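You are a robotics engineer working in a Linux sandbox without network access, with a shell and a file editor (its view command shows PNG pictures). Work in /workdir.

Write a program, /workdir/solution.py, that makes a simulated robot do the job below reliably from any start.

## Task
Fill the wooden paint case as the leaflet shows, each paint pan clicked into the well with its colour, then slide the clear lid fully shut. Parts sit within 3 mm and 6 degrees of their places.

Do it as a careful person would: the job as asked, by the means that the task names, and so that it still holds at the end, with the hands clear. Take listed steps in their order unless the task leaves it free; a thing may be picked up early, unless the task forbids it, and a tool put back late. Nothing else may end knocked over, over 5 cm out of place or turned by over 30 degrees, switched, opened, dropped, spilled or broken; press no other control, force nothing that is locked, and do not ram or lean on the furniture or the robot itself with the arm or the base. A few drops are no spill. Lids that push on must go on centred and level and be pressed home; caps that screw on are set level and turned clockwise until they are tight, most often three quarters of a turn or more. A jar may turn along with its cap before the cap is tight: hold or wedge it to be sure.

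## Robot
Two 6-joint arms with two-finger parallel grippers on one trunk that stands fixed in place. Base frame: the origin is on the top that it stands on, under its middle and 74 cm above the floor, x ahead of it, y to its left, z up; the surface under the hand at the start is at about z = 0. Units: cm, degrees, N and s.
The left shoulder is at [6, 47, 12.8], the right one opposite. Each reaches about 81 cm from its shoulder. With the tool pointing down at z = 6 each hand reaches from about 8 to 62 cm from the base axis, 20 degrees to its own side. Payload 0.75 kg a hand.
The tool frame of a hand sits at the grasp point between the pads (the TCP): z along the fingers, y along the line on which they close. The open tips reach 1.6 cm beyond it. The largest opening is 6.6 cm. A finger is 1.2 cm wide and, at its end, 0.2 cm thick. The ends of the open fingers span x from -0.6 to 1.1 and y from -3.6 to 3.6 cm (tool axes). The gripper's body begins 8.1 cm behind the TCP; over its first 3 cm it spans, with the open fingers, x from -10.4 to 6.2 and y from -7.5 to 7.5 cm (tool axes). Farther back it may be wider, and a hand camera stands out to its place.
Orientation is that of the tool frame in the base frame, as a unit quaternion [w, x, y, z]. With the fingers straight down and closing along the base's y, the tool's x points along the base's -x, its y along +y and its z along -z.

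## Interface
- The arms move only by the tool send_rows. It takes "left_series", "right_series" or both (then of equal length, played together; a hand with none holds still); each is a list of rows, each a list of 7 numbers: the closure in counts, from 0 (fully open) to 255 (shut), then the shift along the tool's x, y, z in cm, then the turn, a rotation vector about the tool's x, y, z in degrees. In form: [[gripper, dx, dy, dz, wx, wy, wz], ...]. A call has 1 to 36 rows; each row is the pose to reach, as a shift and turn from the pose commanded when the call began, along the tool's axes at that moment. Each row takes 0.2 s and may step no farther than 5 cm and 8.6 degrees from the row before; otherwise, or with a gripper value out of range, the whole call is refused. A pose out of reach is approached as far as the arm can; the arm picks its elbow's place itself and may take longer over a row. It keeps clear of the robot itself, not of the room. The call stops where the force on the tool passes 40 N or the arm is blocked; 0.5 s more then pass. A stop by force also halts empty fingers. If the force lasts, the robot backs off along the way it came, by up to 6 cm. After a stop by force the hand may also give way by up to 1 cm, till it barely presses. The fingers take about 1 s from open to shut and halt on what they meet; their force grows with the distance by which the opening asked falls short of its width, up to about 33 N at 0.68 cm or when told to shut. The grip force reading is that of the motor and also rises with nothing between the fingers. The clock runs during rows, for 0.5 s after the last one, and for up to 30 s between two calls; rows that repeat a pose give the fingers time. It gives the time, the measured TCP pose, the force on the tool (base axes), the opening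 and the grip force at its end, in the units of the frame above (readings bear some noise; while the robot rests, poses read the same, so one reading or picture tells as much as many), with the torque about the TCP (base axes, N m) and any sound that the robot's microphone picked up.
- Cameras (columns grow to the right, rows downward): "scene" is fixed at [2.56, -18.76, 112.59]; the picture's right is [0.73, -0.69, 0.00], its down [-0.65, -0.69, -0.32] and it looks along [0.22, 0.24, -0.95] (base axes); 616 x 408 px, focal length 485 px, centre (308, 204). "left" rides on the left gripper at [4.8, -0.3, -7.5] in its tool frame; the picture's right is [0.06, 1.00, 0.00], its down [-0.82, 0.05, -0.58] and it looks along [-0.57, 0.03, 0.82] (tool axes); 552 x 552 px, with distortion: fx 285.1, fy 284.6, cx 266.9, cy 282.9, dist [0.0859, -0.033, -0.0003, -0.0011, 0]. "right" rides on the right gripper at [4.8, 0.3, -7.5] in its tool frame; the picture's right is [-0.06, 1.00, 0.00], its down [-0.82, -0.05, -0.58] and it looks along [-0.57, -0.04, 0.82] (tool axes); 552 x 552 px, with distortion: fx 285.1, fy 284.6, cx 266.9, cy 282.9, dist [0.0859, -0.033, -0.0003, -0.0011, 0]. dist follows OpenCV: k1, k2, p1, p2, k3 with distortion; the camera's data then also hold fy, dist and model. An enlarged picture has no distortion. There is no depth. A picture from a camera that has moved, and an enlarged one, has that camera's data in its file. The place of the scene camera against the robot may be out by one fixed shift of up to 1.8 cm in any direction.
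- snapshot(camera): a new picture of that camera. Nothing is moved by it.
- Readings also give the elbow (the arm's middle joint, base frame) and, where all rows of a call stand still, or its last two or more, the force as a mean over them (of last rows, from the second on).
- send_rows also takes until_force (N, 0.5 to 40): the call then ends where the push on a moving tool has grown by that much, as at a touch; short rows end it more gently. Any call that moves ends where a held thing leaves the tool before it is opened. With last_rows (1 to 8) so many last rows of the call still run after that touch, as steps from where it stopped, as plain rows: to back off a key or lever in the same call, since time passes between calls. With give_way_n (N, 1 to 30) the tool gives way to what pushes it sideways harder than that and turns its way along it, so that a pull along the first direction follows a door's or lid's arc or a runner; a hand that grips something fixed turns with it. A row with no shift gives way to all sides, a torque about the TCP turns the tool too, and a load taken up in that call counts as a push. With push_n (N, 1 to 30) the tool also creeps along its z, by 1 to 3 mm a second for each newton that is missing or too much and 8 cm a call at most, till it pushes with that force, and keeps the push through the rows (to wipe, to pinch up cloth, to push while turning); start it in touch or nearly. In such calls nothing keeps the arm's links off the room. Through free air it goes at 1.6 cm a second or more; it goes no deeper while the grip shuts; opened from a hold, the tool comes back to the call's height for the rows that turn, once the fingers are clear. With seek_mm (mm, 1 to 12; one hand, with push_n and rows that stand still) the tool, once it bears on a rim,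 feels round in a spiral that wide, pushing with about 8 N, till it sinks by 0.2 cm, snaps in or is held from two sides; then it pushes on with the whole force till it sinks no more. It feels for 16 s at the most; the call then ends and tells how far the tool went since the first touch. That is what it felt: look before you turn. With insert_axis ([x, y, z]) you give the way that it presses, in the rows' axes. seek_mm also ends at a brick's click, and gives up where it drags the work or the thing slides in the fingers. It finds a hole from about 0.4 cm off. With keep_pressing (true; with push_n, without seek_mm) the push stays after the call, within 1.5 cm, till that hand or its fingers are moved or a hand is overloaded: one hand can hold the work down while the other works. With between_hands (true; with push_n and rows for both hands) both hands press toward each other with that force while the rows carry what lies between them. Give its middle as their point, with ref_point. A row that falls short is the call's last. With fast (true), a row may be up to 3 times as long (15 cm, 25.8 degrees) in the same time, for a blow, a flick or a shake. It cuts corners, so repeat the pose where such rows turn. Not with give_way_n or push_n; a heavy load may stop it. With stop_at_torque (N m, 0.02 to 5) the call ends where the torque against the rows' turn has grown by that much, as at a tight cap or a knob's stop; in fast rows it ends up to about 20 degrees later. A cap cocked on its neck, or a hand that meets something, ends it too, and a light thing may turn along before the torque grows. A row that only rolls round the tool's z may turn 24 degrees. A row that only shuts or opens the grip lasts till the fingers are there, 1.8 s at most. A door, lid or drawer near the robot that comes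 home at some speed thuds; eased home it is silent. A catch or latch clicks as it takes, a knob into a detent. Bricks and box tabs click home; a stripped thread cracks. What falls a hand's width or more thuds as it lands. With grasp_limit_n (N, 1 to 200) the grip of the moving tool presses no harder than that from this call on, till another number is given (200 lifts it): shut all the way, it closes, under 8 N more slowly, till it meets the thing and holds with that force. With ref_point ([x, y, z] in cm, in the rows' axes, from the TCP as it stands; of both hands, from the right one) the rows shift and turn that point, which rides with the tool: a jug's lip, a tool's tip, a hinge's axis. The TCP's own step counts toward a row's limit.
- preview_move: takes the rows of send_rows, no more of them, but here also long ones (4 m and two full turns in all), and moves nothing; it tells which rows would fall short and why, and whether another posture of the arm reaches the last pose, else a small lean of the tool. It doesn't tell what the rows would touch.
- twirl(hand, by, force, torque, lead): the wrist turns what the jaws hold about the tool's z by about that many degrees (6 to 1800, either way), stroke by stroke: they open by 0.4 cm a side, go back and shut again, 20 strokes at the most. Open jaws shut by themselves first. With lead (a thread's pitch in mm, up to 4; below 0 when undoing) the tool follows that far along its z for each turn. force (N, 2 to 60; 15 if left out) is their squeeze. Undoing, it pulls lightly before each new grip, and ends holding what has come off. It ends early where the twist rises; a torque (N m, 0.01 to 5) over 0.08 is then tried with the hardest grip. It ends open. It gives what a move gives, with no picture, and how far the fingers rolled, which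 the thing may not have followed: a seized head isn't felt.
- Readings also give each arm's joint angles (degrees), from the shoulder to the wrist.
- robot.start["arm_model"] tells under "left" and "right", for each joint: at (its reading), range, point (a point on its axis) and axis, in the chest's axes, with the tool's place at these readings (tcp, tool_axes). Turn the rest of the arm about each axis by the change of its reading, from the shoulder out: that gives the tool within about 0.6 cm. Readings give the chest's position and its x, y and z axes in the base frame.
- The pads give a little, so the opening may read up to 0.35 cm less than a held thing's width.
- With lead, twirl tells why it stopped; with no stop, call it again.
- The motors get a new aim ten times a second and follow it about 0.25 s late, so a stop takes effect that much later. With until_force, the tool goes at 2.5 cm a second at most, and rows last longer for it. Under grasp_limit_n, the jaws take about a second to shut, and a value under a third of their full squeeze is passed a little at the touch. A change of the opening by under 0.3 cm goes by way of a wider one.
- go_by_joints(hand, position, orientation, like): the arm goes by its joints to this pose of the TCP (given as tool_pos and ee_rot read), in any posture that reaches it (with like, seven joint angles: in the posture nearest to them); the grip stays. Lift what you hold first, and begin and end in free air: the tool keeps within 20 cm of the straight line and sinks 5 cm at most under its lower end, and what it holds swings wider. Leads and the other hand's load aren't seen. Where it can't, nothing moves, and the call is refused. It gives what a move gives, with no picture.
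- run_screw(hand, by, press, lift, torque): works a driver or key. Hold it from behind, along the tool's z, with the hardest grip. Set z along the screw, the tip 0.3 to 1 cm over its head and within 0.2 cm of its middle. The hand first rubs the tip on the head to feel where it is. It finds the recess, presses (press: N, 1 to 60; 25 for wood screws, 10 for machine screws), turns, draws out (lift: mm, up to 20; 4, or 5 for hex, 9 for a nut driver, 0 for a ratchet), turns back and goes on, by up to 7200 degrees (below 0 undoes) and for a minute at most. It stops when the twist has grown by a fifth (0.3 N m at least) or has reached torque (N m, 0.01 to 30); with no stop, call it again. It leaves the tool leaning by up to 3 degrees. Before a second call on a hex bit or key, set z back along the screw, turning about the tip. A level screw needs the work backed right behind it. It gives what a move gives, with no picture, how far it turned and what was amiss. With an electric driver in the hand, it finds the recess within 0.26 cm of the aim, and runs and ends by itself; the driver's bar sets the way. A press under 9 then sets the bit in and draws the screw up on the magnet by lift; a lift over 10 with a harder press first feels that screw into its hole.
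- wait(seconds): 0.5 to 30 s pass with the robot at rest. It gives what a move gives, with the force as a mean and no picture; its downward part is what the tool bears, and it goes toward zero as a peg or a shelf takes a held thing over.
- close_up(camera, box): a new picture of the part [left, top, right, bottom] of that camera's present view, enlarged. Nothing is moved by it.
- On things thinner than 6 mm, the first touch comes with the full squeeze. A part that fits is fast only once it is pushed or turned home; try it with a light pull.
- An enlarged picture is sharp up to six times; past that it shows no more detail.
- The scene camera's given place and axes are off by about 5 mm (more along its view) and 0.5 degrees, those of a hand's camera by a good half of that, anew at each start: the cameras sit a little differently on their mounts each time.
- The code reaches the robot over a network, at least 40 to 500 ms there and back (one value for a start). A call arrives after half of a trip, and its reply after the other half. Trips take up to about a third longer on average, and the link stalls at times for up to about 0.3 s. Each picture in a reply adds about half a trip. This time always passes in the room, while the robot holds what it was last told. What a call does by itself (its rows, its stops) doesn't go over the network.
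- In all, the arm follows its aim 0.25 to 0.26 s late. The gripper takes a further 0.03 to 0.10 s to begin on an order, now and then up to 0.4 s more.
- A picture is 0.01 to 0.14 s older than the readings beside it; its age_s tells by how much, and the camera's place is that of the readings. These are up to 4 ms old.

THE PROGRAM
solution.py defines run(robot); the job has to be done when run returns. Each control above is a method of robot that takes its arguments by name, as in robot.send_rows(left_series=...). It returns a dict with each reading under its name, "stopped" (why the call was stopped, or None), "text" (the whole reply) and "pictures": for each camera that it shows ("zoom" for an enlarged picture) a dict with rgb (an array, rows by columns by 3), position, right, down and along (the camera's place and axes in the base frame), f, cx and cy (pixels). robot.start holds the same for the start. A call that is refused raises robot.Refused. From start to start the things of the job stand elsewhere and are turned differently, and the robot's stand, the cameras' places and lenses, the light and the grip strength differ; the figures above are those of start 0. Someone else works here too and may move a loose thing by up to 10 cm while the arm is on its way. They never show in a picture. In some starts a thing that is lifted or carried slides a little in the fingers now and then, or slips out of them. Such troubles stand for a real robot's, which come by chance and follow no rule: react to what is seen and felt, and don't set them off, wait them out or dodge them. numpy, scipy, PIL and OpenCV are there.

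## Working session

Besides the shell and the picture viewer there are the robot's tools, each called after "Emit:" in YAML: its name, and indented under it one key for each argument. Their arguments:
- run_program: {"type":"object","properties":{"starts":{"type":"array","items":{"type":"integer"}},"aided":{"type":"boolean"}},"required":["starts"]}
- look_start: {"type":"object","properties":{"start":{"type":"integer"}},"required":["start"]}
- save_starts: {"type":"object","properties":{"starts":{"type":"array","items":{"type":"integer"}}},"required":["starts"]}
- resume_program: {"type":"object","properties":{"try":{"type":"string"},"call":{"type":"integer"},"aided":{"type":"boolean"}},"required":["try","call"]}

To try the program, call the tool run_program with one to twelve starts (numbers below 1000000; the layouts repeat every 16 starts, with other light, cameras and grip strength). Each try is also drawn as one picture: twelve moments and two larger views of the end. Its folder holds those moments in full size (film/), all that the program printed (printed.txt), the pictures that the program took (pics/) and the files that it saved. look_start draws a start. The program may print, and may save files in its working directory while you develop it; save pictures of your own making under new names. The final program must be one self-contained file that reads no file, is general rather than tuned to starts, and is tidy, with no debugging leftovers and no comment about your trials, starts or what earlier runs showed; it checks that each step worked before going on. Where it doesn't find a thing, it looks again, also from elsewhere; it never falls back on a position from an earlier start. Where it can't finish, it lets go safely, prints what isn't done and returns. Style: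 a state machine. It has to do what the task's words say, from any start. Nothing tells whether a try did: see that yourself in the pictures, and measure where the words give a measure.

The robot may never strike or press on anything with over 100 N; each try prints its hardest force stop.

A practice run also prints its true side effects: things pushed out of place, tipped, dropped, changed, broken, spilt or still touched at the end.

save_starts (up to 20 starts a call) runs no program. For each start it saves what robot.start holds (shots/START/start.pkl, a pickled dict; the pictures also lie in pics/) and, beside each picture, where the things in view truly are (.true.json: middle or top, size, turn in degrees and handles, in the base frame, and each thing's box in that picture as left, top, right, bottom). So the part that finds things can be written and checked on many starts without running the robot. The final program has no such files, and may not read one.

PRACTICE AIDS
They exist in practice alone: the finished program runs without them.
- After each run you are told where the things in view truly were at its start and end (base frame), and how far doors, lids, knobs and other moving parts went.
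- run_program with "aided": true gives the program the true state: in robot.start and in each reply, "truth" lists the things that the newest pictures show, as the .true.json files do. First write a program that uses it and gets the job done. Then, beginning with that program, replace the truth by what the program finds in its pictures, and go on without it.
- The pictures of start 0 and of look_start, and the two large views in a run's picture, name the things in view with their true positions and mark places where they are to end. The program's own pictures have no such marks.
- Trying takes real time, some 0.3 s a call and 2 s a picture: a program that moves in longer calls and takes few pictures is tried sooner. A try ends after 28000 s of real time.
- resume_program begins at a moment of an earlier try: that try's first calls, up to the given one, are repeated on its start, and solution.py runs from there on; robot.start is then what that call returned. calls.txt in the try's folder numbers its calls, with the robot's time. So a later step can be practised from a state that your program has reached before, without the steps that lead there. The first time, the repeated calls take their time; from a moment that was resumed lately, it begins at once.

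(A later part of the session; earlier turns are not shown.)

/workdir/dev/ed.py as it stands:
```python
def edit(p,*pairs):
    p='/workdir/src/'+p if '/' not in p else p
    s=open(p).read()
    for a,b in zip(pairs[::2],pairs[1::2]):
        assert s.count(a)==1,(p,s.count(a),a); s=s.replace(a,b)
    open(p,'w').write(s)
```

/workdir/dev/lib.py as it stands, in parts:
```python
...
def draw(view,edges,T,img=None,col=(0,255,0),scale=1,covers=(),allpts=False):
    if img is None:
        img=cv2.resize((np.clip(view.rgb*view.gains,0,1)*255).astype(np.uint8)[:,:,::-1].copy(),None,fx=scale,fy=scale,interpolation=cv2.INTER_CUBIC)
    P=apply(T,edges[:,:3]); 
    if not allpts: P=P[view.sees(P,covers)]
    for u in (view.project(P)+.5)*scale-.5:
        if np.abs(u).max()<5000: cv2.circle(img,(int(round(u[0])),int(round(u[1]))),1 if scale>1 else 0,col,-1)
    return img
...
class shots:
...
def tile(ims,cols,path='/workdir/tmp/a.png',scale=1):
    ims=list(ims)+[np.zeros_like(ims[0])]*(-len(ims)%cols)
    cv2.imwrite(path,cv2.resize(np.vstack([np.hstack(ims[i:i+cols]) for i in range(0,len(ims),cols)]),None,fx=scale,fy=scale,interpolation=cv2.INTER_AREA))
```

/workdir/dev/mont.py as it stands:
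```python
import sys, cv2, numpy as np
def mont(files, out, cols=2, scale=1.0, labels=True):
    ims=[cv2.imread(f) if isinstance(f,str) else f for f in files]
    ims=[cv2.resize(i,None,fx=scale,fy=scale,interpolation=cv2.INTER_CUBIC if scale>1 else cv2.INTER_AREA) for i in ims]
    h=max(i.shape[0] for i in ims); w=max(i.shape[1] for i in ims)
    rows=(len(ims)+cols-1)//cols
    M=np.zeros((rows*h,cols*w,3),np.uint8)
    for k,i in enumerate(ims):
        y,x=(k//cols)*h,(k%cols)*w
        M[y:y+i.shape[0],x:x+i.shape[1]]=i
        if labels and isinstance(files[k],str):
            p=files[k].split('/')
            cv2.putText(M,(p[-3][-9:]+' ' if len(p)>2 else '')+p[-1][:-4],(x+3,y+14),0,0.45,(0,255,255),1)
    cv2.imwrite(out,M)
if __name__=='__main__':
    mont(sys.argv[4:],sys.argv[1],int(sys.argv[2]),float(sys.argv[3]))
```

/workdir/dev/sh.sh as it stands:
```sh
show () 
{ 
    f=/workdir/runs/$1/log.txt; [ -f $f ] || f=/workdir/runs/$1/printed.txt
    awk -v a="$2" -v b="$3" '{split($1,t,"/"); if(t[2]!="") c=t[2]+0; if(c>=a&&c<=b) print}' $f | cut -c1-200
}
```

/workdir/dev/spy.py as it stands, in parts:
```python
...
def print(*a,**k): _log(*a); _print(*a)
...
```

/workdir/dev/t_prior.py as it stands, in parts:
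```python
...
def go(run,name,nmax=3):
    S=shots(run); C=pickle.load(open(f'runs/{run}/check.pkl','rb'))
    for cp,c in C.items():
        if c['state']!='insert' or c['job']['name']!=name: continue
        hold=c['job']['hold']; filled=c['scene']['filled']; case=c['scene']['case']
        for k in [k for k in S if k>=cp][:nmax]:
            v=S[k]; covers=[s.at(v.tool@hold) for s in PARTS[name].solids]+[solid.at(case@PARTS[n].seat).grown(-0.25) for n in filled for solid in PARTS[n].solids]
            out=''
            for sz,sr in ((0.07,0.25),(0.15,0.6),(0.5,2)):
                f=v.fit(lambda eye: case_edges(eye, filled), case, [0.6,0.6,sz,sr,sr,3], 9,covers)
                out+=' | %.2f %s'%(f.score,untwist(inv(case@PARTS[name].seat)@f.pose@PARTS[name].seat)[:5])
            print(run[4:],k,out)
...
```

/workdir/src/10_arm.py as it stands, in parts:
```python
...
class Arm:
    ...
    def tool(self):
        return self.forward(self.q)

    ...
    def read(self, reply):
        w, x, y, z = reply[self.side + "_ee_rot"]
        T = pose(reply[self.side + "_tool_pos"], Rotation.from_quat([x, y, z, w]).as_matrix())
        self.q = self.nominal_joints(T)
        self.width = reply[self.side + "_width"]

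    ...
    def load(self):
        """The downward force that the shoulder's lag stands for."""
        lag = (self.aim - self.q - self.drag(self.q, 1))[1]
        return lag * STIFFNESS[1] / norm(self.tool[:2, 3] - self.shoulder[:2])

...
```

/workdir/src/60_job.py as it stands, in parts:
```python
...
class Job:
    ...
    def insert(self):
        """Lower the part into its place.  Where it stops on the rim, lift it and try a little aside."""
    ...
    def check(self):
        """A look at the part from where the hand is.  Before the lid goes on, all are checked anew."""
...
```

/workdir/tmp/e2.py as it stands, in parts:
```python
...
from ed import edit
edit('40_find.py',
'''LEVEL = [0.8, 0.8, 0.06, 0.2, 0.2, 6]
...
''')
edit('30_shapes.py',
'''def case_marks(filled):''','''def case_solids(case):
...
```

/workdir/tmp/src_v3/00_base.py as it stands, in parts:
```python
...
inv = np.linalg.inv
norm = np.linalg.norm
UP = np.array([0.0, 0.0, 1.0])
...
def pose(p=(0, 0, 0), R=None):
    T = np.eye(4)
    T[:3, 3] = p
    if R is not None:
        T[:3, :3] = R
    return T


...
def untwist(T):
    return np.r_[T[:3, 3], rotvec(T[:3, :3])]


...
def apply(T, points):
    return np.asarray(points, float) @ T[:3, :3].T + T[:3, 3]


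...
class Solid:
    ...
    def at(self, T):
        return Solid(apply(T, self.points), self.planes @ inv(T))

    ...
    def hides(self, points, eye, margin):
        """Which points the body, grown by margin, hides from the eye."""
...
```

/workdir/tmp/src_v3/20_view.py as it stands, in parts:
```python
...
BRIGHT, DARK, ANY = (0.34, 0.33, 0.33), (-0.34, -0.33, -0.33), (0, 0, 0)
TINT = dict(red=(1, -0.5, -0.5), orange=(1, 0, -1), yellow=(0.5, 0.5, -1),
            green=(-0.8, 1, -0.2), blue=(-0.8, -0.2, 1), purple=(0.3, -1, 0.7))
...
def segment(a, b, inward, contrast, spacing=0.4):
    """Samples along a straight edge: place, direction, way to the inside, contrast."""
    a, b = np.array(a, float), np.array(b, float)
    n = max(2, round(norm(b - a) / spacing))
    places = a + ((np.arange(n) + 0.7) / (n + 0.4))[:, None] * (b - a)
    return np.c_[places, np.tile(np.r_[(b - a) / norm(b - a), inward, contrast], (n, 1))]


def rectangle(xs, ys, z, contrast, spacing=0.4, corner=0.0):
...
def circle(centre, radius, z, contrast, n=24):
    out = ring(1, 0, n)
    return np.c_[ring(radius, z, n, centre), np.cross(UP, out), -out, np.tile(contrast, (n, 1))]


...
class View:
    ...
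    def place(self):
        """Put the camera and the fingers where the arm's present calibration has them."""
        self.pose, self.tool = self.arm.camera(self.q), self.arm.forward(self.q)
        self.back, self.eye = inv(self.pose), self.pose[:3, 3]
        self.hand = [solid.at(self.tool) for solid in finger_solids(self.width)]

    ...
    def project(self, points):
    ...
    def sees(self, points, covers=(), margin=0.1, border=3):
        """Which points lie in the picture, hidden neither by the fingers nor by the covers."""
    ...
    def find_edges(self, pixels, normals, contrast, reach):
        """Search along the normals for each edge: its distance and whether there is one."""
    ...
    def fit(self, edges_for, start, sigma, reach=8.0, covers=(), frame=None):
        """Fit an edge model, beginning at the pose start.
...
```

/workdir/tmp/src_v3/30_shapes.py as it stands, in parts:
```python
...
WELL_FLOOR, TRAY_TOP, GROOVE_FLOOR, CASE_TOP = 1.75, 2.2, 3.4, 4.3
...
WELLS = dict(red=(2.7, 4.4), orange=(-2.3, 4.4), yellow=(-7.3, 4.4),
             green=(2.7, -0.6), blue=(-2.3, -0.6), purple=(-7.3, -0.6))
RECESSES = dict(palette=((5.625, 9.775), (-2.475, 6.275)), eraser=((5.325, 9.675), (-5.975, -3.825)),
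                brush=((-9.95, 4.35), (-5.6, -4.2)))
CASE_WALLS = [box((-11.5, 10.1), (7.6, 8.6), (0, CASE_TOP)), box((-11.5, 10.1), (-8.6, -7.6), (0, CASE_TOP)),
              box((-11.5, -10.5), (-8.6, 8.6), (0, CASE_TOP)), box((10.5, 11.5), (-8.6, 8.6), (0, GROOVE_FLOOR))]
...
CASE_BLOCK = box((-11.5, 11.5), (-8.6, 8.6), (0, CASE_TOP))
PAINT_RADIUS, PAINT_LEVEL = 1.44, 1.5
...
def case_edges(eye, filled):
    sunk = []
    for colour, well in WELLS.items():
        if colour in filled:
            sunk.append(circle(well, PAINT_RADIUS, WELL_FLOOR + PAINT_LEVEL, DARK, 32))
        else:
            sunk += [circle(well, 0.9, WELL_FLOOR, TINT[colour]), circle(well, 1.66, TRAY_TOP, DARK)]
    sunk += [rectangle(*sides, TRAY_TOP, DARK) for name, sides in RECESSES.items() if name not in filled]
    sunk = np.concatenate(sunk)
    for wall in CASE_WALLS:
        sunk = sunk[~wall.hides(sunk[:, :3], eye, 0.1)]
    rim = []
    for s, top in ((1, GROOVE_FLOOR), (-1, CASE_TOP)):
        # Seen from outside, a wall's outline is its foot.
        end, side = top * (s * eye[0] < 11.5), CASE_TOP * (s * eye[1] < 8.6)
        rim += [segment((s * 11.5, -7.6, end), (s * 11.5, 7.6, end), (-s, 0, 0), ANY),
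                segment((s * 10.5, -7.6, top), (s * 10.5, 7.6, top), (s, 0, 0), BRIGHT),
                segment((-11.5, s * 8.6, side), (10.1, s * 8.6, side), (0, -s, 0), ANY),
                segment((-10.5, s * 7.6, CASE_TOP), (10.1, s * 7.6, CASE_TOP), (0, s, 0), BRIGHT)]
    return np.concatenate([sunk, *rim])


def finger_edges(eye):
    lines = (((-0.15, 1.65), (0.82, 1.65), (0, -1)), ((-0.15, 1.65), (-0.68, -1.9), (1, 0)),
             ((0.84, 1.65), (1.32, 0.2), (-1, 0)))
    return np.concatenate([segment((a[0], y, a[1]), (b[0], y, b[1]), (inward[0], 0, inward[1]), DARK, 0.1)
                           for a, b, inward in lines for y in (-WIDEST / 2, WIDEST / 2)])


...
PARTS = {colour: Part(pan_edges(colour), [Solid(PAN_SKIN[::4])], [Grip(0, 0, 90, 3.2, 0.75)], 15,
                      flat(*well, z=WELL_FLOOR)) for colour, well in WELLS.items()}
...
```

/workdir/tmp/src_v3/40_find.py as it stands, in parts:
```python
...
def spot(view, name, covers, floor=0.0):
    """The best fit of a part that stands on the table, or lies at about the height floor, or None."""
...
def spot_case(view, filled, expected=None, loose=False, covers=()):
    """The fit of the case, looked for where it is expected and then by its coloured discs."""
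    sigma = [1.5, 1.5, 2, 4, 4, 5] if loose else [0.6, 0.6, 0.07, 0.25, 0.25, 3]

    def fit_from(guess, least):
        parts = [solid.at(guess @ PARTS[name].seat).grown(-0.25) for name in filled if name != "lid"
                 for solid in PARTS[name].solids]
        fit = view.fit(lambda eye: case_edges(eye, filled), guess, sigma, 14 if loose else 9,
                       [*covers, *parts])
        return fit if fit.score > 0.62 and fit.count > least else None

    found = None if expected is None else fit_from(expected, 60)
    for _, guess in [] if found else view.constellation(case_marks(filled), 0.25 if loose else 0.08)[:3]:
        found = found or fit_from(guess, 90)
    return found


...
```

View /workdir/tmp/a.png

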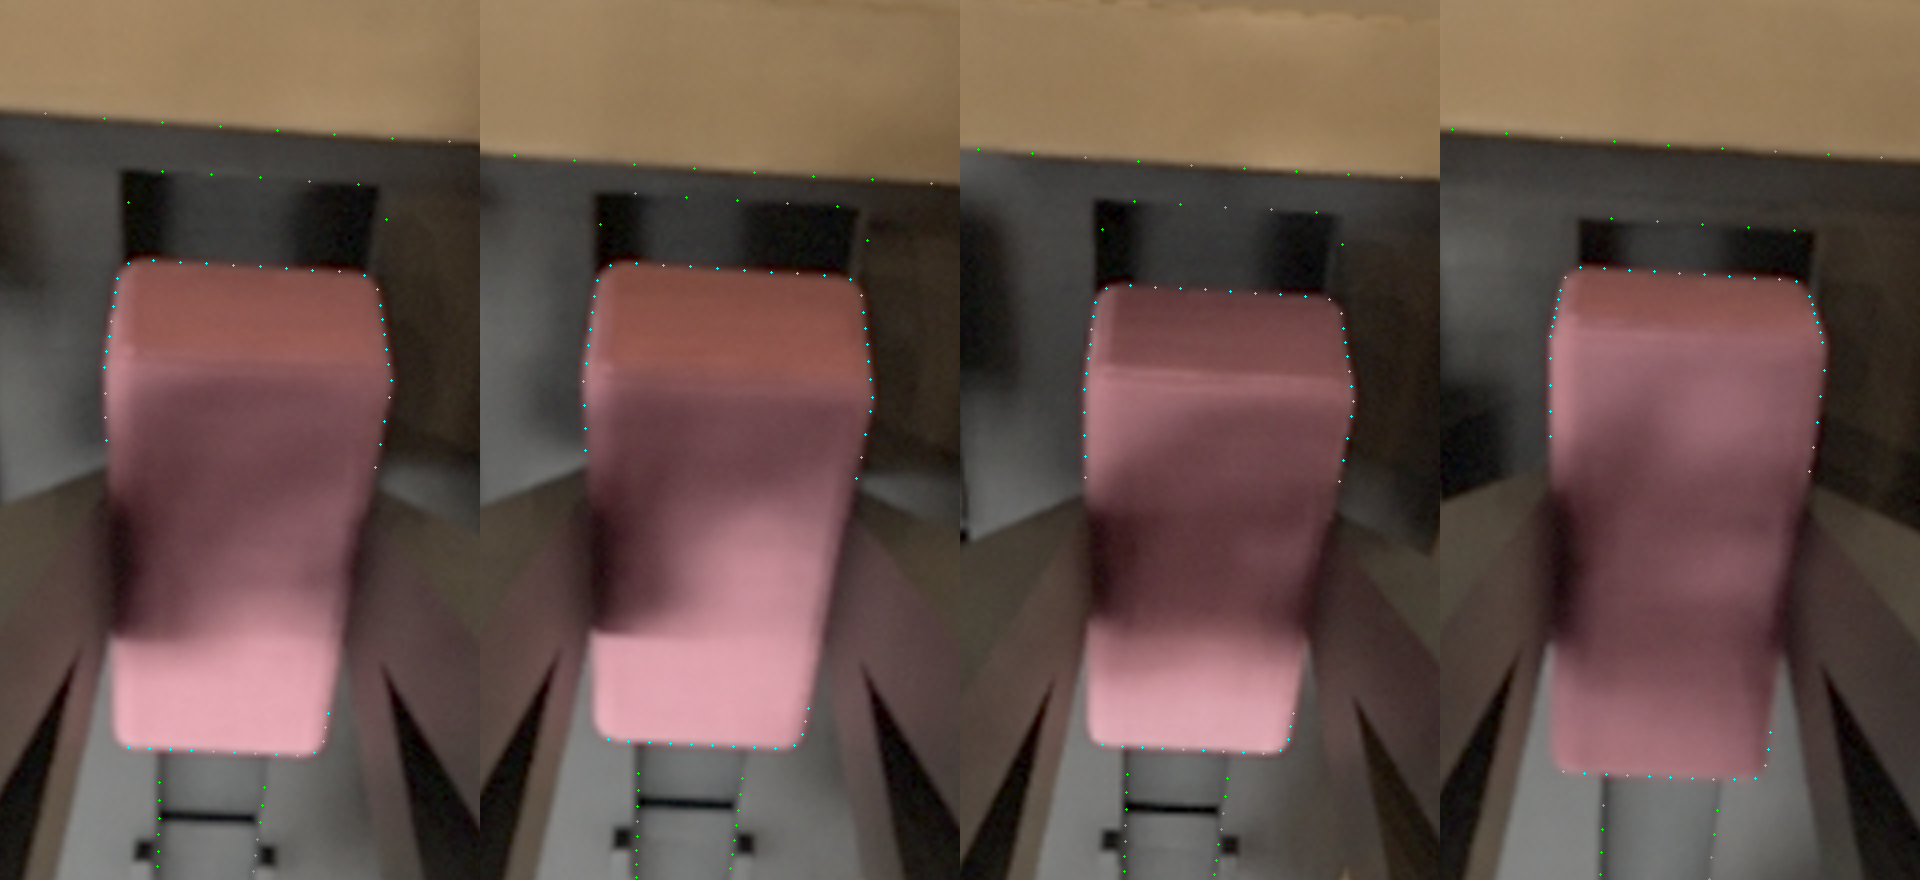

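```bash
cd /workdir && cat > dev/t_resid.py <<'E'
exec(open('/workdir/dev/lib.py').read())
import os
def resid(v,T,E,covers):
    E=E[v.sees(apply(T,E[:,:3]),covers,0.05)]
    if len(E)<4: return np.nan
    P=E[:,:3]; px=v.project(apply(T,P)); al=v.project(apply(T,P+.01*E[:,3:6]))-px; ins=v.project(apply(T,P+.01*E[:,6:9]))-px
    n=al[:,::-1]*[-1,1]/norm(al,axis=1)[:,None]; n*=np.sign((n*ins).sum(1))[:,None]
    o,f=v.find_edges(px,n,E[:,9:],4.0)
    if f.sum()<4: return np.nan
    return np.median((o/((n*ins).sum(1)*100))[f])
def sides(xs,ys,z,c,sp=.08):
    return [segment((xs[0],ys[0],z),(xs[0],ys[1],z),(1,0,0),c,sp),segment((xs[1],ys[0],z),(xs[1],ys[1],z),(-1,0,0),c,sp),segment((xs[0],ys[0],z),(xs[1],ys[0],z),(0,1,0),c,sp),segment((xs[0],ys[1],z),(xs[1],ys[1],z),(0,-1,0),c,sp)]
rows={}
for run in sorted(os.listdir('runs')):
    if not run.startswith(('017','018','020')): continue
    S=shots(run); C=pickle.load(open(f'runs/{run}/check.pkl','rb')); seen=set()
    for cp,c in C.items():
        name=c['job']['name']; filled=c['scene']['filled']; case=c['scene']['case']; hold=c['job']['hold']
        if (c['state'],name) in seen: continue
        if c['state']=='insert' and name in('eraser','palette'): tag=name; k=min(k for k in S if k>cp)
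        elif c['state']=='check' and name in('red','green','purple'): tag='high'; k=min(k for k in S if k>cp); hold=None
        else: continue
        seen.add((c['state'],name)); v=S[k]
        covers=[] if hold is None else [s.at(v.tool@hold) for s in PARTS[name].solids]
        f=spot_case(v,filled,case,covers=covers)
        if not f: continue
        covers+=[s.at(f.pose) for s in CASE_WALLS]+[solid.at(case@PARTS[n].seat) for n in filled for solid in PARTS[n].solids]
        r=np.array([resid(v,f.pose,E,covers) for n in ('eraser','palette','brush') for E in sides(*RECESSES[n],TRAY_TOP,DARK)])*([1,-1]*6)
        rows.setdefault(tag,[]).append(r)
        if tag=='eraser': print(run[:3],run[9:],v.arm.side[0],apply(inv(f.pose),v.eye).round(0),r[[0,1,2,3,10,11]])
import warnings; warnings.simplefilter('ignore')
for t,R in rows.items(): R=np.array(R); print(t,np.nanmedian(R,0),'\n   sd',np.nanstd(R,0))
E
python3 dev/t_resid.py
```

```text
017 2 l [13. -4. 13.] [  nan -0.     nan   nan -0.02  0.04]
017 5 r [12. -5. 13.] [  nan  0.     nan   nan -0.01  0.04]
018 1 r [ 2. -4. 13.] [-0.     nan   nan   nan -0.02  0.05]
018 10 r [12. -5. 13.] [  nan  0.01   nan  0.05 -0.01  0.04]
018 12 r [12. -5. 13.] [  nan  0.     nan   nan -0.01  0.04]
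018 13 l [ 8. -8. 14.] [  nan   nan -0.     nan -0.    0.04]
018 14 r [12. -5. 13.] [  nan  0.01   nan   nan -0.01  0.04]
018 15 r [13. -5. 14.] [  nan  0.     nan   nan -0.01  0.05]
018 3 r [13. -5. 13.] [  nan -0.01   nan   nan -0.01  0.05]
018 6 r [12. -5. 13.] [  nan -0.     nan   nan -0.01  0.03]
018 8 r [12. -5. 13.] [  nan  0.01   nan -0.03 -0.02  0.04]
018 9 r [12. -5. 13.] [  nan  0.02   nan   nan -0.01  0.04]
020 16 l [14. -5. 12.] [  nan  0.    0.1   0.07 -0.02  0.05]
020 18 l [14. -4. 12.] [  nan -0.    0.11  0.09 -0.01  0.06]
020 20 r [12. -5. 13.] [  nan  0.     nan   nan -0.02  0.04]
020 21 r [12. -5. 13.] [  nan  0.     nan   nan -0.01  0.04]
020 22 r [12. -5. 12.] [  nan  0.     nan   nan -0.01  0.03]
020 23 r [ 7. -7. 14.] [  nan   nan -0.01   nan -0.     nan]
020 25 r [12. -5. 13.] [  nan -0.     nan   nan -0.01  0.03]
020 27 r [12. -5. 13.] [  nan -0.01   nan   nan -0.01  0.04]
020 30 r [ 3. -4. 13.] [-0.01   nan   nan   nan  0.    0.04]
high [ 0.01  0.01 -0.    0.    0.    0.01  0.    0.01  0.01  0.   -0.01  0.02] 
   sd [0.02 0.02 0.01 0.01 0.05 0.01 0.01 0.01 0.02 0.01 0.01 0.02]
palette [  nan -0.   -0.01 -0.01   nan  0.   -0.02  0.01   nan   nan   nan   nan] 
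   sd [ nan 0.01 0.01 0.01  nan 0.01 0.   0.    nan  nan  nan  nan]
eraser [-0.    0.    0.05  0.06 -0.03  0.02  0.01   nan -0.04 -0.01 -0.01  0.04] 
   sd [0.   0.01 0.05 0.04 0.   0.05 0.05  nan 0.02 0.03 0.01 0.01]
```

```bash
cd /workdir && cat > tmp/v2.py <<'E'
exec(open('/workdir/dev/lib.py').read())
ims=[]
for run,cp,call in (('020_start16',325,327),):
    S=shots(run); C=pickle.load(open(f'runs/{run}/check.pkl','rb'))
    v=S[call]; c=C[cp]; hold=c['job']['hold']; filled=c['scene']['filled']; case=c['scene']['case']; name=c['job']['name']
    covers=[s.at(v.tool@hold) for s in PARTS[name].solids]
    f=spot_case(v,filled,case,covers=covers)
    im=cv2.resize((np.clip(v.rgb*v.gains,0,1)**0.7*255).astype(np.uint8)[:,:,::-1].copy(),None,fx=3,fy=3,interpolation=cv2.INTER_CUBIC)
    im=draw(v,case_edges(apply(inv(f.pose),v.eye),filled),f.pose,img=im,scale=3,covers=covers)
    ims.append(im[0:1400])
tile(ims,1)
E
python3 tmp/v2.py
```

```text
(no output)
```

View /workdir/tmp/a.png

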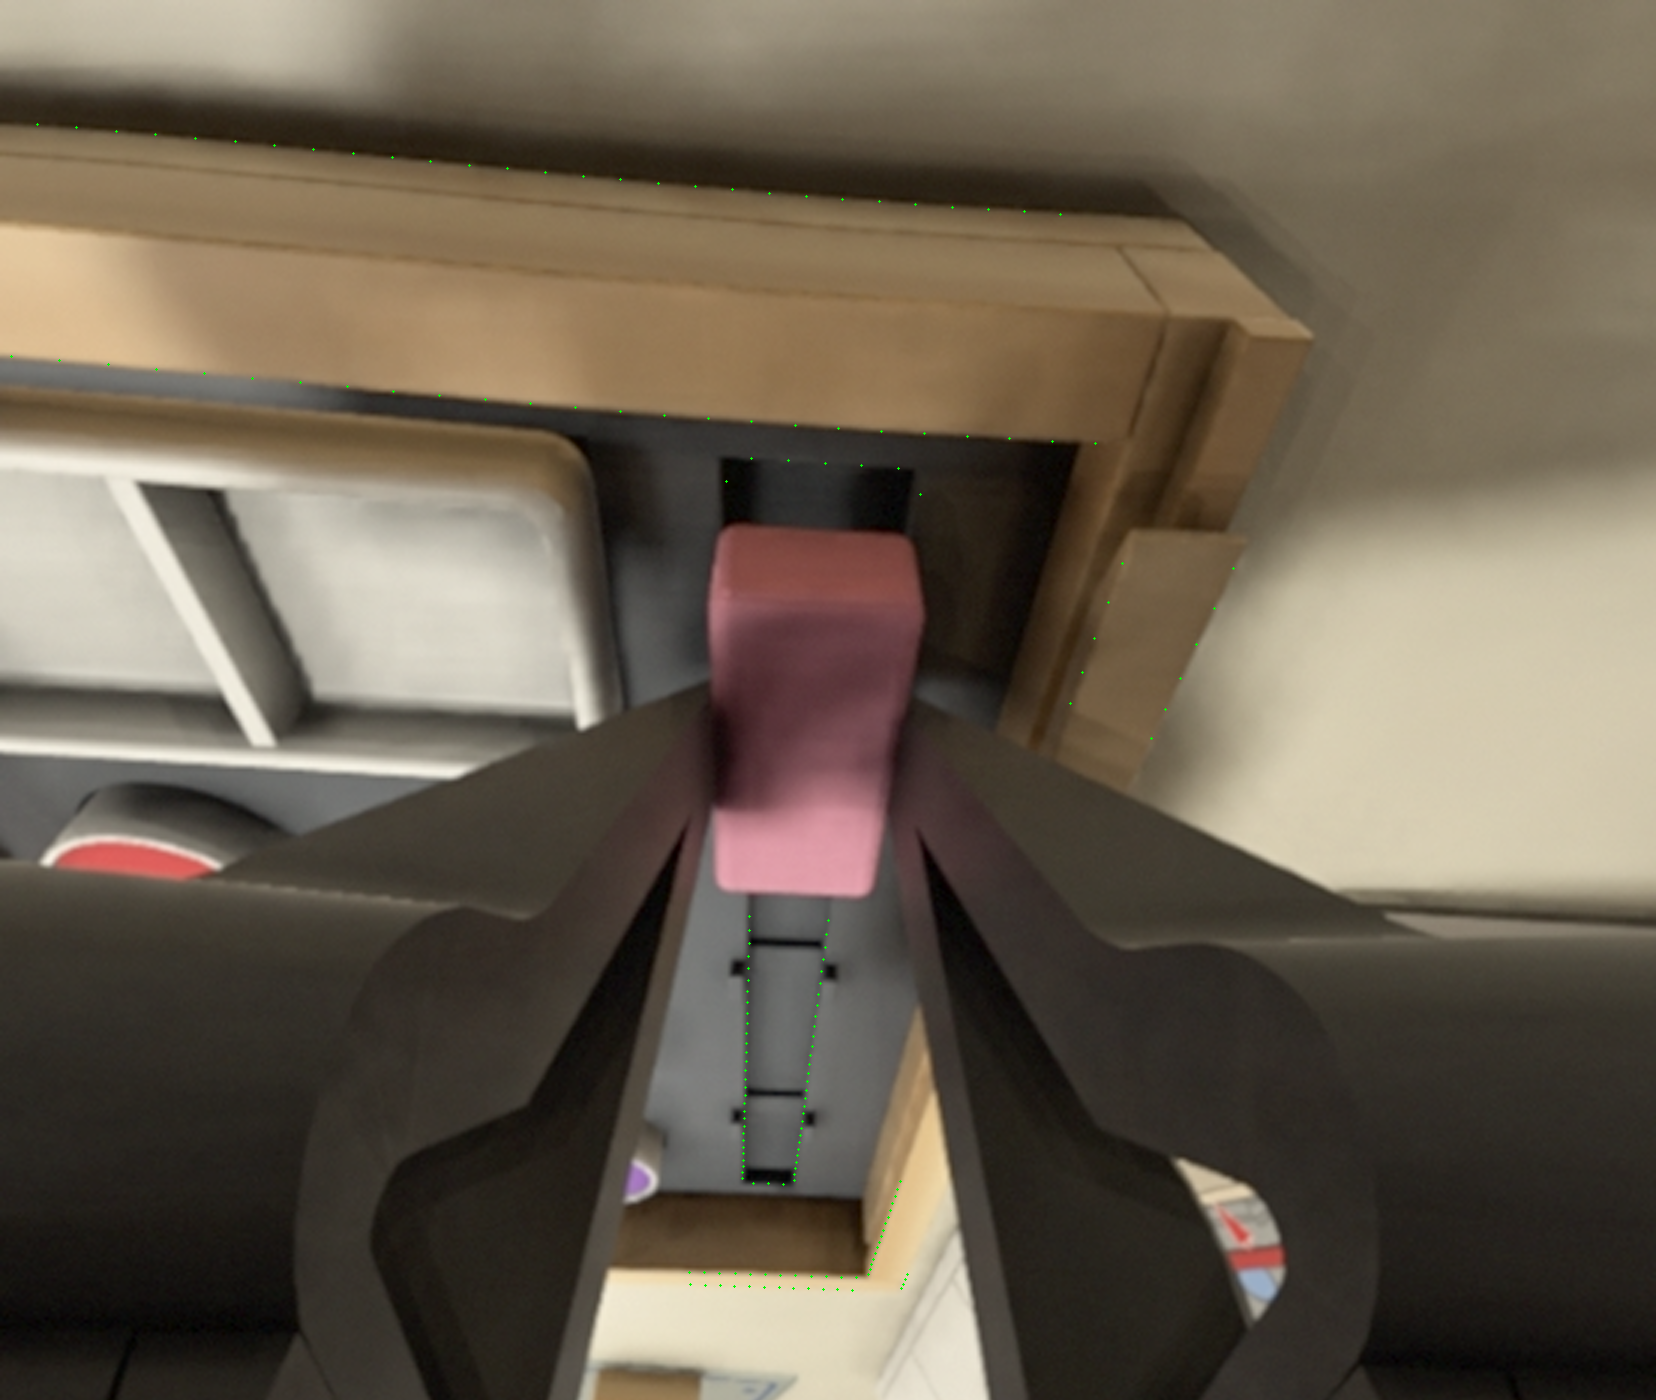

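```bash
cd /workdir && cat > dev/t_rim.py <<'E'
exec(open('/workdir/dev/lib.py').read())
import os
WOOD=TINT['orange']
fam={}
def add(n,a,b,out,inw,c,cond): fam[n]=(segment(a,b,inw,c,.3),np.array(out,float),cond)
for s,top in((1,3.4),(-1,4.3)):
    add(f'end{s} foot',(s*11.5,-7.6,0),(s*11.5,7.6,0),(s,0,0),(-s,0,0),ANY,lambda e,s=s:s*e[0]>12.5)
    add(f'end{s} outtop',(s*11.5,-7.6,top),(s*11.5,7.6,top),(s,0,0),(-s,0,0),ANY,lambda e,s=s:s*e[0]<11.3)
    add(f'end{s} intop',(s*10.5,-7,top),(s*10.5,7,top),(s,0,0),(s,0,0),BRIGHT,lambda e:True)
    add(f'end{s} infoot',(s*10.5,-7,2.2),(s*10.5,7,2.2),(s,0,0),(s,0,0),WOOD,lambda e,s=s:s*e[0]<9)
    add(f'side{s} foot',(-11,s*8.6,0),(11,s*8.6,0),(0,s,0),(0,-s,0),ANY,lambda e,s=s:s*e[1]>9.6)
    add(f'side{s} outtop',(-11,s*8.6,4.3),(10,s*8.6,4.3),(0,s,0),(0,-s,0),ANY,lambda e,s=s:s*e[1]<8.4)
    add(f'side{s} intop',(-10,s*7.6,4.3),(10,s*7.6,4.3),(0,s,0),(0,s,0),BRIGHT,lambda e:True)
    add(f'side{s} infoot',(-10,s*7.6,2.2),(10,s*7.6,2.2),(0,s,0),(0,s,0),WOOD,lambda e,s=s:s*e[1]<6)
D={n:[] for n in fam}
def sunk(eye,filled):
    E=case_edges(eye,filled); return E[(np.abs(E[:,0])<10.3)&(np.abs(E[:,1])<7.3)]
for run in sorted(os.listdir('runs')):
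    if not run.startswith(('018','020')): continue
    S=shots(run); C=pickle.load(open(f'runs/{run}/check.pkl','rb'))
    cp=[k for k,c in C.items() if c['state']=='survey'][0]; case=C[cp]['scene']['case']; cal={s:a['cal'] for s,a in zip(('left','right'),C[cp]['arms'])}
    for k in S:
        if not 10<k<=cp: continue
        v=S[k]; v.arm.cal=cal[v.arm.side]; v.place()
        if norm(v.eye-case[:3,3])>32: continue
        f=v.fit(lambda e:sunk(e,()),case,[.6,.6,.5,2,2,3],9)
        if f.count<250 or f.score<.75: continue
        T=f.pose; eye=apply(inv(T),v.eye)
        for n,(E,out,cond) in fam.items():
            if not cond(eye): continue
            E=E[v.sees(apply(T,E[:,:3]))]
            if len(E)<10: continue
            P=E[:,:3]; px=v.project(apply(T,P)); al=v.project(apply(T,P+.01*E[:,3:6]))-px; ins=v.project(apply(T,P+.01*E[:,6:9]))-px
            nn=al[:,::-1]*[-1,1]/norm(al,axis=1)[:,None]; nn*=np.sign((nn*ins).sum(1))[:,None]
            o,ok=v.find_edges(px,nn,E[:,9:],3.0)
            if ok.sum()<8: continue
            a=((v.project(apply(T,P+.01*out))-px)*nn).sum(1)*100; b=((v.project(apply(T,P+.01*UP))-px)*nn).sum(1)*100
            D[n].append([np.median(a[ok]),np.median(b[ok]),np.median(o[ok]),ok.mean()])
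for n,R in D.items():
    R=np.array(R)
    if len(R)<5: print(n,len(R)); continue
    x=least_squares(lambda x:np.r_[R[:,:2]@x-R[:,2],x*1],[0,0],loss='cauchy',f_scale=.3).x
    print(n,len(R),'out,dz',x,'mad px',np.median(np.abs(R[:,:2]@x-R[:,2])).round(2),'raw px',np.median(R[:,2]).round(2),'found',R[:,3].mean().round(2))
E
python3 dev/t_rim.py
```

```text
Traceback (most recent call last):
  File "/workdir/dev/t_rim.py", line 21, in <module>
    cp=[k for k,c in C.items() if c['state']=='survey'][0]; case=C[cp]['scene']['case']; cal={s:a['cal'] for s,a in zip(('left','right'),C[cp]['arms'])}
       ~~~~~~~~~~~~~~~~~~~~~~~~~~~~~~~~~~~~~~~~~~~~~~~~^^^
IndexError: list index out of range
```

```bash
cd /workdir && sed -i "s/if c\['state'\]=='survey'\]/if c['job']['name']!='case']/" dev/t_rim.py && python3 dev/t_rim.py
```

```text
end1 foot 5 out,dz [-0.05 -0.11] mad px 0.09 raw px 0.58 found 0.96
end1 outtop 181 out,dz [-0.01 -0.02] mad px 0.09 raw px 0.27 found 1.0
end1 intop 201 out,dz [ 0.   -0.02] mad px 0.07 raw px -0.17 found 1.0
end1 infoot 194 out,dz [-0.02  0.04] mad px 0.28 raw px 0.11 found 1.0
side1 foot 7 out,dz [-0.02  0.18] mad px 0.13 raw px 0.48 found 0.97
side1 outtop 262 out,dz [-0.02  0.01] mad px 0.09 raw px 0.22 found 0.99
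side1 intop 275 out,dz [-0.   -0.02] mad px 0.09 raw px -0.18 found 1.0
side1 infoot 256 out,dz [-0.01 -0.01] mad px 0.06 raw px -0.26 found 1.0
end-1 foot 6 out,dz [-0.11 -0.22] mad px 0.33 raw px 0.19 found 1.0
end-1 outtop 191 out,dz [-0.04 -0.01] mad px 0.15 raw px 0.49 found 0.91
end-1 intop 221 out,dz [ 0.   -0.04] mad px 0.1 raw px -0.31 found 1.0
end-1 infoot 219 out,dz [-0.03  0.04] mad px 0.13 raw px -0.06 found 0.99
side-1 foot 8 out,dz [-0.03  0.13] mad px 0.18 raw px 0.51 found 0.95
side-1 outtop 211 out,dz [-0.02 -0.01] mad px 0.12 raw px 0.44 found 0.78
side-1 intop 260 out,dz [ 0.01 -0.02] mad px 0.1 raw px 0.06 found 1.0
side-1 infoot 215 out,dz [-0.02  0.02] mad px 0.14 raw px -0.25 found 0.99
```

```bash
cd /workdir && cat > dev/t_var.py <<'E'
exec(open('/workdir/dev/t_resid.py').read().split('rows={}')[0])
def variant(infoot,foot,dense):
  def edges(eye, filled):
    sunk = []
    for colour, well in WELLS.items():
        if colour in filled: sunk.append(circle(well, PAINT_RADIUS, WELL_FLOOR + PAINT_LEVEL, DARK, 32))
        else: sunk += [circle(well, 0.9, WELL_FLOOR, TINT[colour]), circle(well, 1.66, TRAY_TOP, DARK)]
    sunk += [rectangle(*sides, TRAY_TOP, DARK, dense if name!='brush' else .4) for name, sides in RECESSES.items() if name not in filled]
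    if infoot: sunk.append(rectangle((-10.5,10.5),(-7.6,7.6),TRAY_TOP,TINT['blue'],infoot,.3))
    sunk = np.concatenate(sunk)
    for wall in CASE_WALLS:
        sunk = sunk[~wall.hides(sunk[:, :3], eye, -0.02)]
    rim=[]
    for s,top in ((1,GROOVE_FLOOR),(-1,CASE_TOP)):
        if s*eye[0]<11.5: rim.append(segment((s*11.5,-7.6,top),(s*11.5,7.6,top),(-s,0,0),ANY))
        elif foot is not None: rim.append(segment((s*11.5,-7.6,foot),(s*11.5,7.6,foot),(-s,0,0),ANY))
        if s*eye[1]<8.6: rim.append(segment((-11.5,s*8.6,4.3),(10.1,s*8.6,4.3),(0,-s,0),ANY))
        elif foot is not None: rim.append(segment((-11.5,s*8.6,foot),(10.1,s*8.6,foot),(0,-s,0),ANY))
        rim+=[segment((s*10.5,-7.6,top),(s*10.5,7.6,top),(s,0,0),BRIGHT),segment((-10.5, s * 7.6, CASE_TOP), (10.1, s * 7.6, CASE_TOP), (0, s, 0), BRIGHT)]
    return np.concatenate([sunk, *rim])
  return edges
V=dict(cur=case_edges,B=variant(.4,0,.4),C=variant(.4,None,.4),D=variant(.4,None,.15),E=variant(.4,0,.15))
R={}
for run in sorted(os.listdir('runs')):
    if not run.startswith(('017','018','020')): continue
    S=shots(run); C=pickle.load(open(f'runs/{run}/check.pkl','rb')); seen=set()
    for cp,c in C.items():
        name=c['job']['name']; filled=c['scene']['filled']; case=c['scene']['case']; hold=c['job']['hold']
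        if name in seen or c['state']!='insert' or name not in('eraser','palette','brush','purple'): continue
        seen.add(name); k=min(k for k in S if k>cp); out=''
        for n,case_edges in V.items():
            fs=[spot_case(S[j],filled,case,covers=[s.at(S[j].tool@hold) for s in PARTS[name].solids]) for j in (cp,k)]
            if not all(fs): out+=' |  none'; R.setdefault((name,n),[]).append([np.nan]*8); continue
            seat=PARTS[name].seat
            d=untwist(inv(fs[0].pose@seat)@fs[1].pose@seat)
            R.setdefault((name,n),[]).append([fs[0].score,fs[1].score,fs[1].count,d[0],d[1],d[2],(fs[0].pose@seat)[2,3]-seat[2,3],(fs[1].pose@seat)[2,3]-seat[2,3]])
            out+=' | %.2f %s'%(fs[1].score,untwist(inv(case@seat)@fs[1].pose@seat)[:3])
        if name=='eraser' and run[:3]=='020': print(run[9:],out)
for k in sorted(R): r=np.array(R[k]); print(k,np.isnan(r[:,0]).sum(),np.nanmean(r,0),np.nanstd(r,0)[3:])
E
python3 dev/t_var.py
```

```text
16  | 0.89 [-0.04 -0.02 -0.13] | 0.86 [-0.04 -0.01 -0.13] | 0.84 [ 0.03  0.03 -0.  ] | 0.84 [ 0.03  0.03 -0.01] | 0.85 [-0.04 -0.01 -0.13]
18  | 0.85 [-0.15 -0.09 -0.18] | 0.89 [-0.15 -0.07 -0.17] | 0.92 [-0.03 -0.01  0.02] | 0.91 [-0.04 -0.01  0.01] | 0.87 [-0.15 -0.07 -0.17]
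20  | 0.88 [-0.05 -0.   -0.15] | 0.89 [-0.05  0.   -0.15] | 0.92 [ 0.    0.03 -0.03] | 0.92 [ 0.    0.03 -0.03] | 0.89 [-0.05  0.   -0.15]
21  | 0.90 [ 0.01  0.01 -0.13] | 0.89 [ 0.01  0.02 -0.13] | 0.89 [ 0.05  0.04 -0.01] | 0.90 [ 0.05  0.04 -0.03] | 0.89 [ 0.01  0.02 -0.13]
22  | 0.74 [-0.02 -0.02 -0.13] | 0.77 [-0.01 -0.01 -0.13] | 0.84 [ 0.04  0.02 -0.02] | 0.85 [ 0.03  0.02 -0.02] | 0.78 [-0.01 -0.01 -0.13]
23  | 0.99 [-0.01  0.   -0.08] | 0.80 [-0.04 -0.02 -0.01] | 0.80 [-0.04 -0.02 -0.01] | 0.80 [-0.04 -0.02 -0.  ] | 0.80 [-0.04 -0.02 -0.  ]
25  | 0.76 [-0.03 -0.01 -0.13] | 0.80 [-0.02  0.   -0.12] | 0.81 [ 0.02  0.03 -0.02] | 0.81 [ 0.01  0.03 -0.03] | 0.80 [-0.03  0.   -0.12]
27  | 0.88 [ 0.01 -0.01 -0.05] | 0.89 [ 0.01  0.   -0.05] | 0.90 [0.04 0.02 0.02] | 0.90 [0.04 0.02 0.02] | 0.89 [ 0.01 -0.   -0.05]
30  | 0.72 [-0.  0.  0.] | 0.76 [ 0.    0.01 -0.01] | 0.76 [ 0.    0.01 -0.01] | 0.78 [-0.    0.01 -0.01] | 0.78 [-0.    0.01 -0.01]
('brush', 'B') 3 [ 0.84  0.77 80.29  0.01  0.01  0.07 -0.03  0.03] [0.04 0.06 0.07 0.03 0.06]
('brush', 'C') 3 [ 0.84  0.77 80.29  0.01  0.01  0.07 -0.03  0.03] [0.04 0.06 0.07 0.03 0.06]
('brush', 'D') 3 [ 0.84  0.77 80.29  0.01  0.01  0.07 -0.03  0.03] [0.04 0.06 0.07 0.03 0.06]
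('brush', 'E') 3 [ 0.84  0.77 80.29  0.01  0.01  0.07 -0.03  0.03] [0.04 0.06 0.07 0.03 0.06]
('brush', 'cur') 11 [ 0.84  0.77 74.56 -0.   -0.02  0.08 -0.03  0.05] [0.05 0.07 0.07 0.03 0.07]
('eraser', 'B') 0 [  0.89   0.85 168.76  -0.03  -0.    -0.01  -0.08  -0.1 ] [0.04 0.03 0.04 0.04 0.05]
('eraser', 'C') 0 [  0.9    0.87 150.38  -0.01   0.01   0.01  -0.02  -0.01] [0.03 0.02 0.03 0.03 0.02]
('eraser', 'D') 0 [  0.91   0.87 159.1   -0.01   0.01   0.01  -0.02  -0.01] [0.03 0.02 0.03 0.03 0.02]
('eraser', 'E') 0 [  0.9    0.85 176.71  -0.03  -0.    -0.02  -0.08  -0.1 ] [0.04 0.03 0.04 0.04 0.05]
('eraser', 'cur') 0 [  0.88   0.85 144.57  -0.02  -0.     0.01  -0.11  -0.1 ] [0.03 0.03 0.04 0.05 0.05]
('palette', 'B') 0 [  0.9    0.88 112.    -0.01   0.02   0.03  -0.01   0.02] [0.04 0.03 0.04 0.03 0.04]
('palette', 'C') 2 [ 0.93  0.89 85.    0.    0.01  0.03 -0.01  0.02] [0.04 0.03 0.04 0.03 0.04]
('palette', 'D') 2 [  0.91   0.87 128.05  -0.     0.01   0.03  -0.     0.03] [0.04 0.03 0.04 0.03 0.04]
('palette', 'E') 0 [  0.87   0.84 154.19  -0.01   0.01   0.03  -0.01   0.03] [0.04 0.03 0.04 0.03 0.04]
('palette', 'cur') 0 [  0.89   0.88 102.14  -0.     0.02   0.03  -0.01   0.02] [0.04 0.03 0.04 0.03 0.04]
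('purple', 'B') 0 [  0.93   0.9  300.62   0.01   0.     0.01  -0.01   0.01] [0.04 0.03 0.03 0.03 0.03]
('purple', 'C') 0 [  0.93   0.91 277.48   0.01   0.     0.02  -0.     0.02] [0.04 0.03 0.03 0.03 0.03]
('purple', 'D') 0 [  0.91   0.88 337.76   0.01   0.     0.02  -0.     0.02] [0.04 0.03 0.03 0.03 0.03]
('purple', 'E') 0 [  0.91   0.87 360.33   0.01   0.     0.01  -0.01   0.01] [0.04 0.03 0.03 0.03 0.03]
('purple', 'cur') 0 [  0.92   0.88 257.33   0.01   0.     0.01  -0.     0.01] [0.04 0.03 0.03 0.03 0.04]
```

```bash
cd /workdir && python3 - <<'E'
import sys; sys.path.insert(0,'dev')
from ed import edit
s=open('src/30_shapes.py').read()
a=s.index('    sunk += [rectangle(*sides, TRAY_TOP, DARK)'); b=s.index('def finger_edges')
edit('30_shapes.py',s[a:b],'''    sunk += [rectangle(*sides, TRAY_TOP, DARK, 0.3) for name, sides in RECESSES.items() if name not in filled]
    sunk = np.concatenate([*sunk, rectangle((-10.5, 10.5), (-7.6, 7.6), TRAY_TOP, TINT["blue"], corner=0.3)])
    for wall in CASE_WALLS:
        sunk = sunk[~wall.hides(sunk[:, :3], eye, -0.02)]
    rim = []
    for s, top in ((1, GROOVE_FLOOR), (-1, CASE_TOP)):
        rim += [segment((s * 10.5, -7.6, top), (s * 10.5, 7.6, top), (s, 0, 0), BRIGHT),
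                segment((-10.5, s * 7.6, CASE_TOP), (10.1, s * 7.6, CASE_TOP), (0, s, 0), BRIGHT)]
        # A wall's outer edge stands out only where the wall's outer face is not in view.
        if s * eye[0] < 11.5:
            rim.append(segment((s * 11.5, -7.6, top), (s * 11.5, 7.6, top), (-s, 0, 0), ANY))
        if s * eye[1] < 8.6:
            rim.append(segment((-11.5, s * 8.6, CASE_TOP), (10.1, s * 8.6, CASE_TOP), (0, -s, 0), ANY))
    return np.concatenate([sunk, *rim])


''')
edit('40_find.py','fit_from(expected, 60)','fit_from(expected, 50)')
E
sed -i 's/^V=dict.*/V=dict(cur=case_edges)/; s/if name==.eraser. and run\[:3\]==.020.: print(run\[9:\],out)/if "none" in out: print(run,cp,name,[f and (round(f.score,2),f.count) for f in fs])/' dev/t_var.py; python3 dev/t_var.py;  . dev/sh.sh; for a in "18 292 303" "18 446 457" "20 440 467"; do set -- $a; echo $a; show 020_start$1 $2 $3 | grep -v '   lower\|   line\|STATE\|seated' | sed 's/np.float64//g; s/array//g' | cut -c1-130; done; grep -h '^[0-9/]* \(lid\|eraser\) [0-9]' runs/020_start{18,20}/log.txt
```

```text
018_start15 315 brush [(np.float64(0.92), 111), None]
018_start8 334 brush [(np.float64(0.86), 98), None]
('brush', 'cur') 2 [ 0.84  0.76 80.11  0.01  0.01  0.07 -0.03  0.03] [0.04 0.06 0.07 0.03 0.06]
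('eraser', 'cur') 0 [  0.9    0.86 169.48  -0.01   0.01   0.01  -0.01  -0.01] [0.03 0.02 0.03 0.03 0.02]
('palette', 'cur') 0 [ 0.92  0.88 91.52 -0.    0.01  0.03 -0.01  0.02] [0.04 0.03 0.04 0.03 0.04]
('purple', 'cur') 0 [  0.93   0.9  297.76   0.01   0.     0.02  -0.     0.02] [0.04 0.03 0.03 0.03 0.03]
18 292 303
478/295    truth eraser [-15.28  20.44   0.8 ] yaw 85.0 tilt 0 [0.0, 1.5] case [34.2, 9.1, 2.2] 95.0 0
478/295 plan eraser left 1.77 [20.19  0.09  2.3 ] pitch 0 width 2.0 4.0 spot False
487/298 part [ 0. -0.  0.  0.  0.  0.] 0.0 0
Trouble: the eraser is no longer where it was seen.
18 446 457
673/446    truth brush [0.06 0.02 2.5 ] yaw 0.0 tilt 0 [2.0, 3.1] case [34.2, 9.1, 2.2] 95.0 0
678/448 case (([ 0.09,  0.08, -0.03, -0.01, -0.06, -0.03]), (0.92), 474)
678/448 plan lid right 0.28 [ 35.67 -12.71   2.15] pitch 0 width 1.6 3.6 spot [ 24. -16.   0.   0.   0. 135.]
686/451 part [ 0.02 -0.09  0.   -0.01 -0.   -0.01] 0.43 66
Trouble: the lid is no longer where it was seen.
695/457 case (([-0.06, -0.06,  0.07, -0.06,  0.18, -0.21]), (0.9), 163)
695/457 found [ 34.68 -21.97   0.    -0.    -0.   -95.31]
695/457    truth lid [-31.42   2.81   1.1 ] yaw 170.0 tilt 0 [0.0, 2.1] case [34.2, 9.1, 2.2] 95.0 0
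695/457 plan lid right 1.38 [ 34.18 -31.96   2.22] pitch -12 width 1.6 3.6 spot [ 16. -12.   0.   0.   0.  45.]
20 440 467
567/440    truth brush [0.1 0.1 2.5] yaw 0.0 tilt 1 [1.9, 3.2] case [34.0, 4.0, 2.2] -90.0 0
572/442 case (([-0.  ,  0.02, -0.02,  0.16, -0.04,  0.06]), (0.96), 389)
572/442 plan lid right 1.32 [ 42.4  -47.67   2.3 ] pitch 12 width 1.6 3.6 spot False
579/445 part [-0.08  0.05  0.    0.   -0.    0.19] 0.36 50
Trouble: the lid is no longer where it was seen.
586/451 case None
586/451 found [ 38.72 -39.01   0.     0.     0.   113.47]
586/451    truth lid [42.45  4.3   1.1 ] yaw -157.0 tilt 0 [0.0, 2.1] case [34.0, 4.0, 2.2] -90.0 0
586/451 plan lid right 0.52 [ 34.92 -29.75   2.15] pitch 0 width 1.6 3.6 spot False
589/453 part [-0.07 -0.09 -0.03 -0.06 -0.15 -0.15] 0.93 168
595/458 grasped [ 0.06  0.03  0.04 -0.25  0.38  0.03] 1.54
Trouble: the lid has slipped out of the fingers.
598/461    >> ['stopped (right hand): the held thing left the tool; the commanded pose is now the measured one']
604/467 case None
604/467 found [ 38.83 -39.08   0.     0.     0.   113.24]
604/467    truth lid [42.55  4.3   1.1 ] yaw -157.0 tilt 0 [0.0, 2.1] case [34.0, 4.0, 2.2] -90.0 0
604/467 plan lid right 1.58 [ 35.28 -29.72   2.22] pitch -12 width 1.6 3.6 spot False
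110/62 eraser 4 [  7.79 -11.82 177.09]
110/62 lid 1 [ 34.55 -22.65  84.72]
96/62 eraser 7 [ 25.7  -12.95 172.43]
96/62 lid 1 [ 38.48 -38.47 -66.69]
```

```bash
cd /workdir && . dev/sh.sh; show 020_start18 274 295 | sed 's/np.float64//g; s/array//g' | cut -c1-130; cat > tmp/v4.py <<'E'
exec(open('/workdir/dev/lib.py').read())
for run in ('020_start18','020_start20','020_start22','020_start25'):
    S=shots(run); C=pickle.load(open(f'runs/{run}/check.pkl','rb'))
    cp=[k for k,c in C.items() if c['job']['name']!='case'][0]; case=C[cp]['scene']['case']; cal={s:a['cal'] for s,a in zip(('left','right'),C[cp]['arms'])}
    for k in S:
        if not 10<k<=cp: continue
        v=S[k]; v.arm.cal=cal[v.arm.side]; v.place()
        if v.eye[2]<=25: continue
        t=time.time(); f=spot(v,'lid',[CASE_BLOCK.at(case)])
        if f: print(run,k,round(f.score,2),f.count,untwist(f.pose)[[0,1,5]],v.sees(apply(f.pose,[(10,0,2.1),(-9.35,0,2.1)])),round(time.time()-t,1))
E
python3 tmp/v4.py
```

```text
434/274    truth palette [0.01 0.14 2.5 ] yaw 0.0 tilt 0 [1.7, 3.2] case [34.2, 9.1, 2.2] 95.0 0
434/274 seated palette [ 0.03  0.02  0.    0.02  0.05 -0.42] 0.95 171 rise 0.03
434/274 STATE choose palette
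434/274 STATE approach eraser
434/274 plan eraser right 0.54 [  7.59 -11.81   2.3 ] pitch 0 width 2.0 4.0 spot [20.  0.  0.  0.  0.  0.]
447/277 STATE grasp eraser
447/278 part [-0.18  0.06 -0.12 -0.    0.01 -0.95] 1.0 73
450/280    lower [-0.02  0.01  0.56 -0.14  0.08  0.42] -0.3
451/281    lower [-0.04  0.03  0.18 -0.37 -0.01 -0.03] -1.9
452/282    lower [-0.04 -0.01  0.06 -0.48  0.11 -0.03] 0.0
454/283 grasped [-0.03  0.01  0.08 -0.48 -0.   -0.02] 1.88
456/284 STATE set_down eraser
467/287 held [-0.13  0.    0.15 -0.21  0.88 -0.45] 1.0 46 1
470/288    lower [ 0.07 -0.04  0.82 -0.1   0.17 -0.02] -1.5
470/289    lower [-0.09 -0.07  0.56 -0.32  0.18 -0.01] -0.3
472/290    lower [-0.01  0.02  0.29 -0.2  -0.05  0.11] 0.3
473/291    lower [-0.01  0.09  0.1  -0.09  0.07  0.23] 1.4
478/295    truth eraser [-15.28  20.44   0.8 ] yaw 85.0 tilt 0 [0.0, 1.5] case [34.2, 9.1, 2.2] 95.0 0
478/295 STATE choose eraser
478/295 STATE approach eraser
478/295 plan eraser left 1.77 [20.19  0.09  2.3 ] pitch 0 width 2.0 4.0 spot False
020_start18 54 0.69 191 [ 34.55 -22.65  84.72] [ True False] 1.0
020_start18 58 0.9 280 [ 34.54 -23.21  84.76] [False  True] 1.1
020_start18 60 0.98 239 [ 34.65 -21.95 -94.93] [ True False] 1.0
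020_start20 56 0.71 172 [ 38.48 -38.47 -66.69] [ True False] 1.0
020_start20 58 0.98 387 [ 38.88 -38.99 113.38] [ True False] 1.0
020_start22 58 0.88 353 [ 36.01 -27.14 -99.72] [ True False] 1.1
020_start25 58 0.92 429 [ 29.05 -33.21 168.38] [ True  True] 1.1
020_start25 60 0.96 354 [ 29.19 -33.08 168.42] [ True False] 1.0
```

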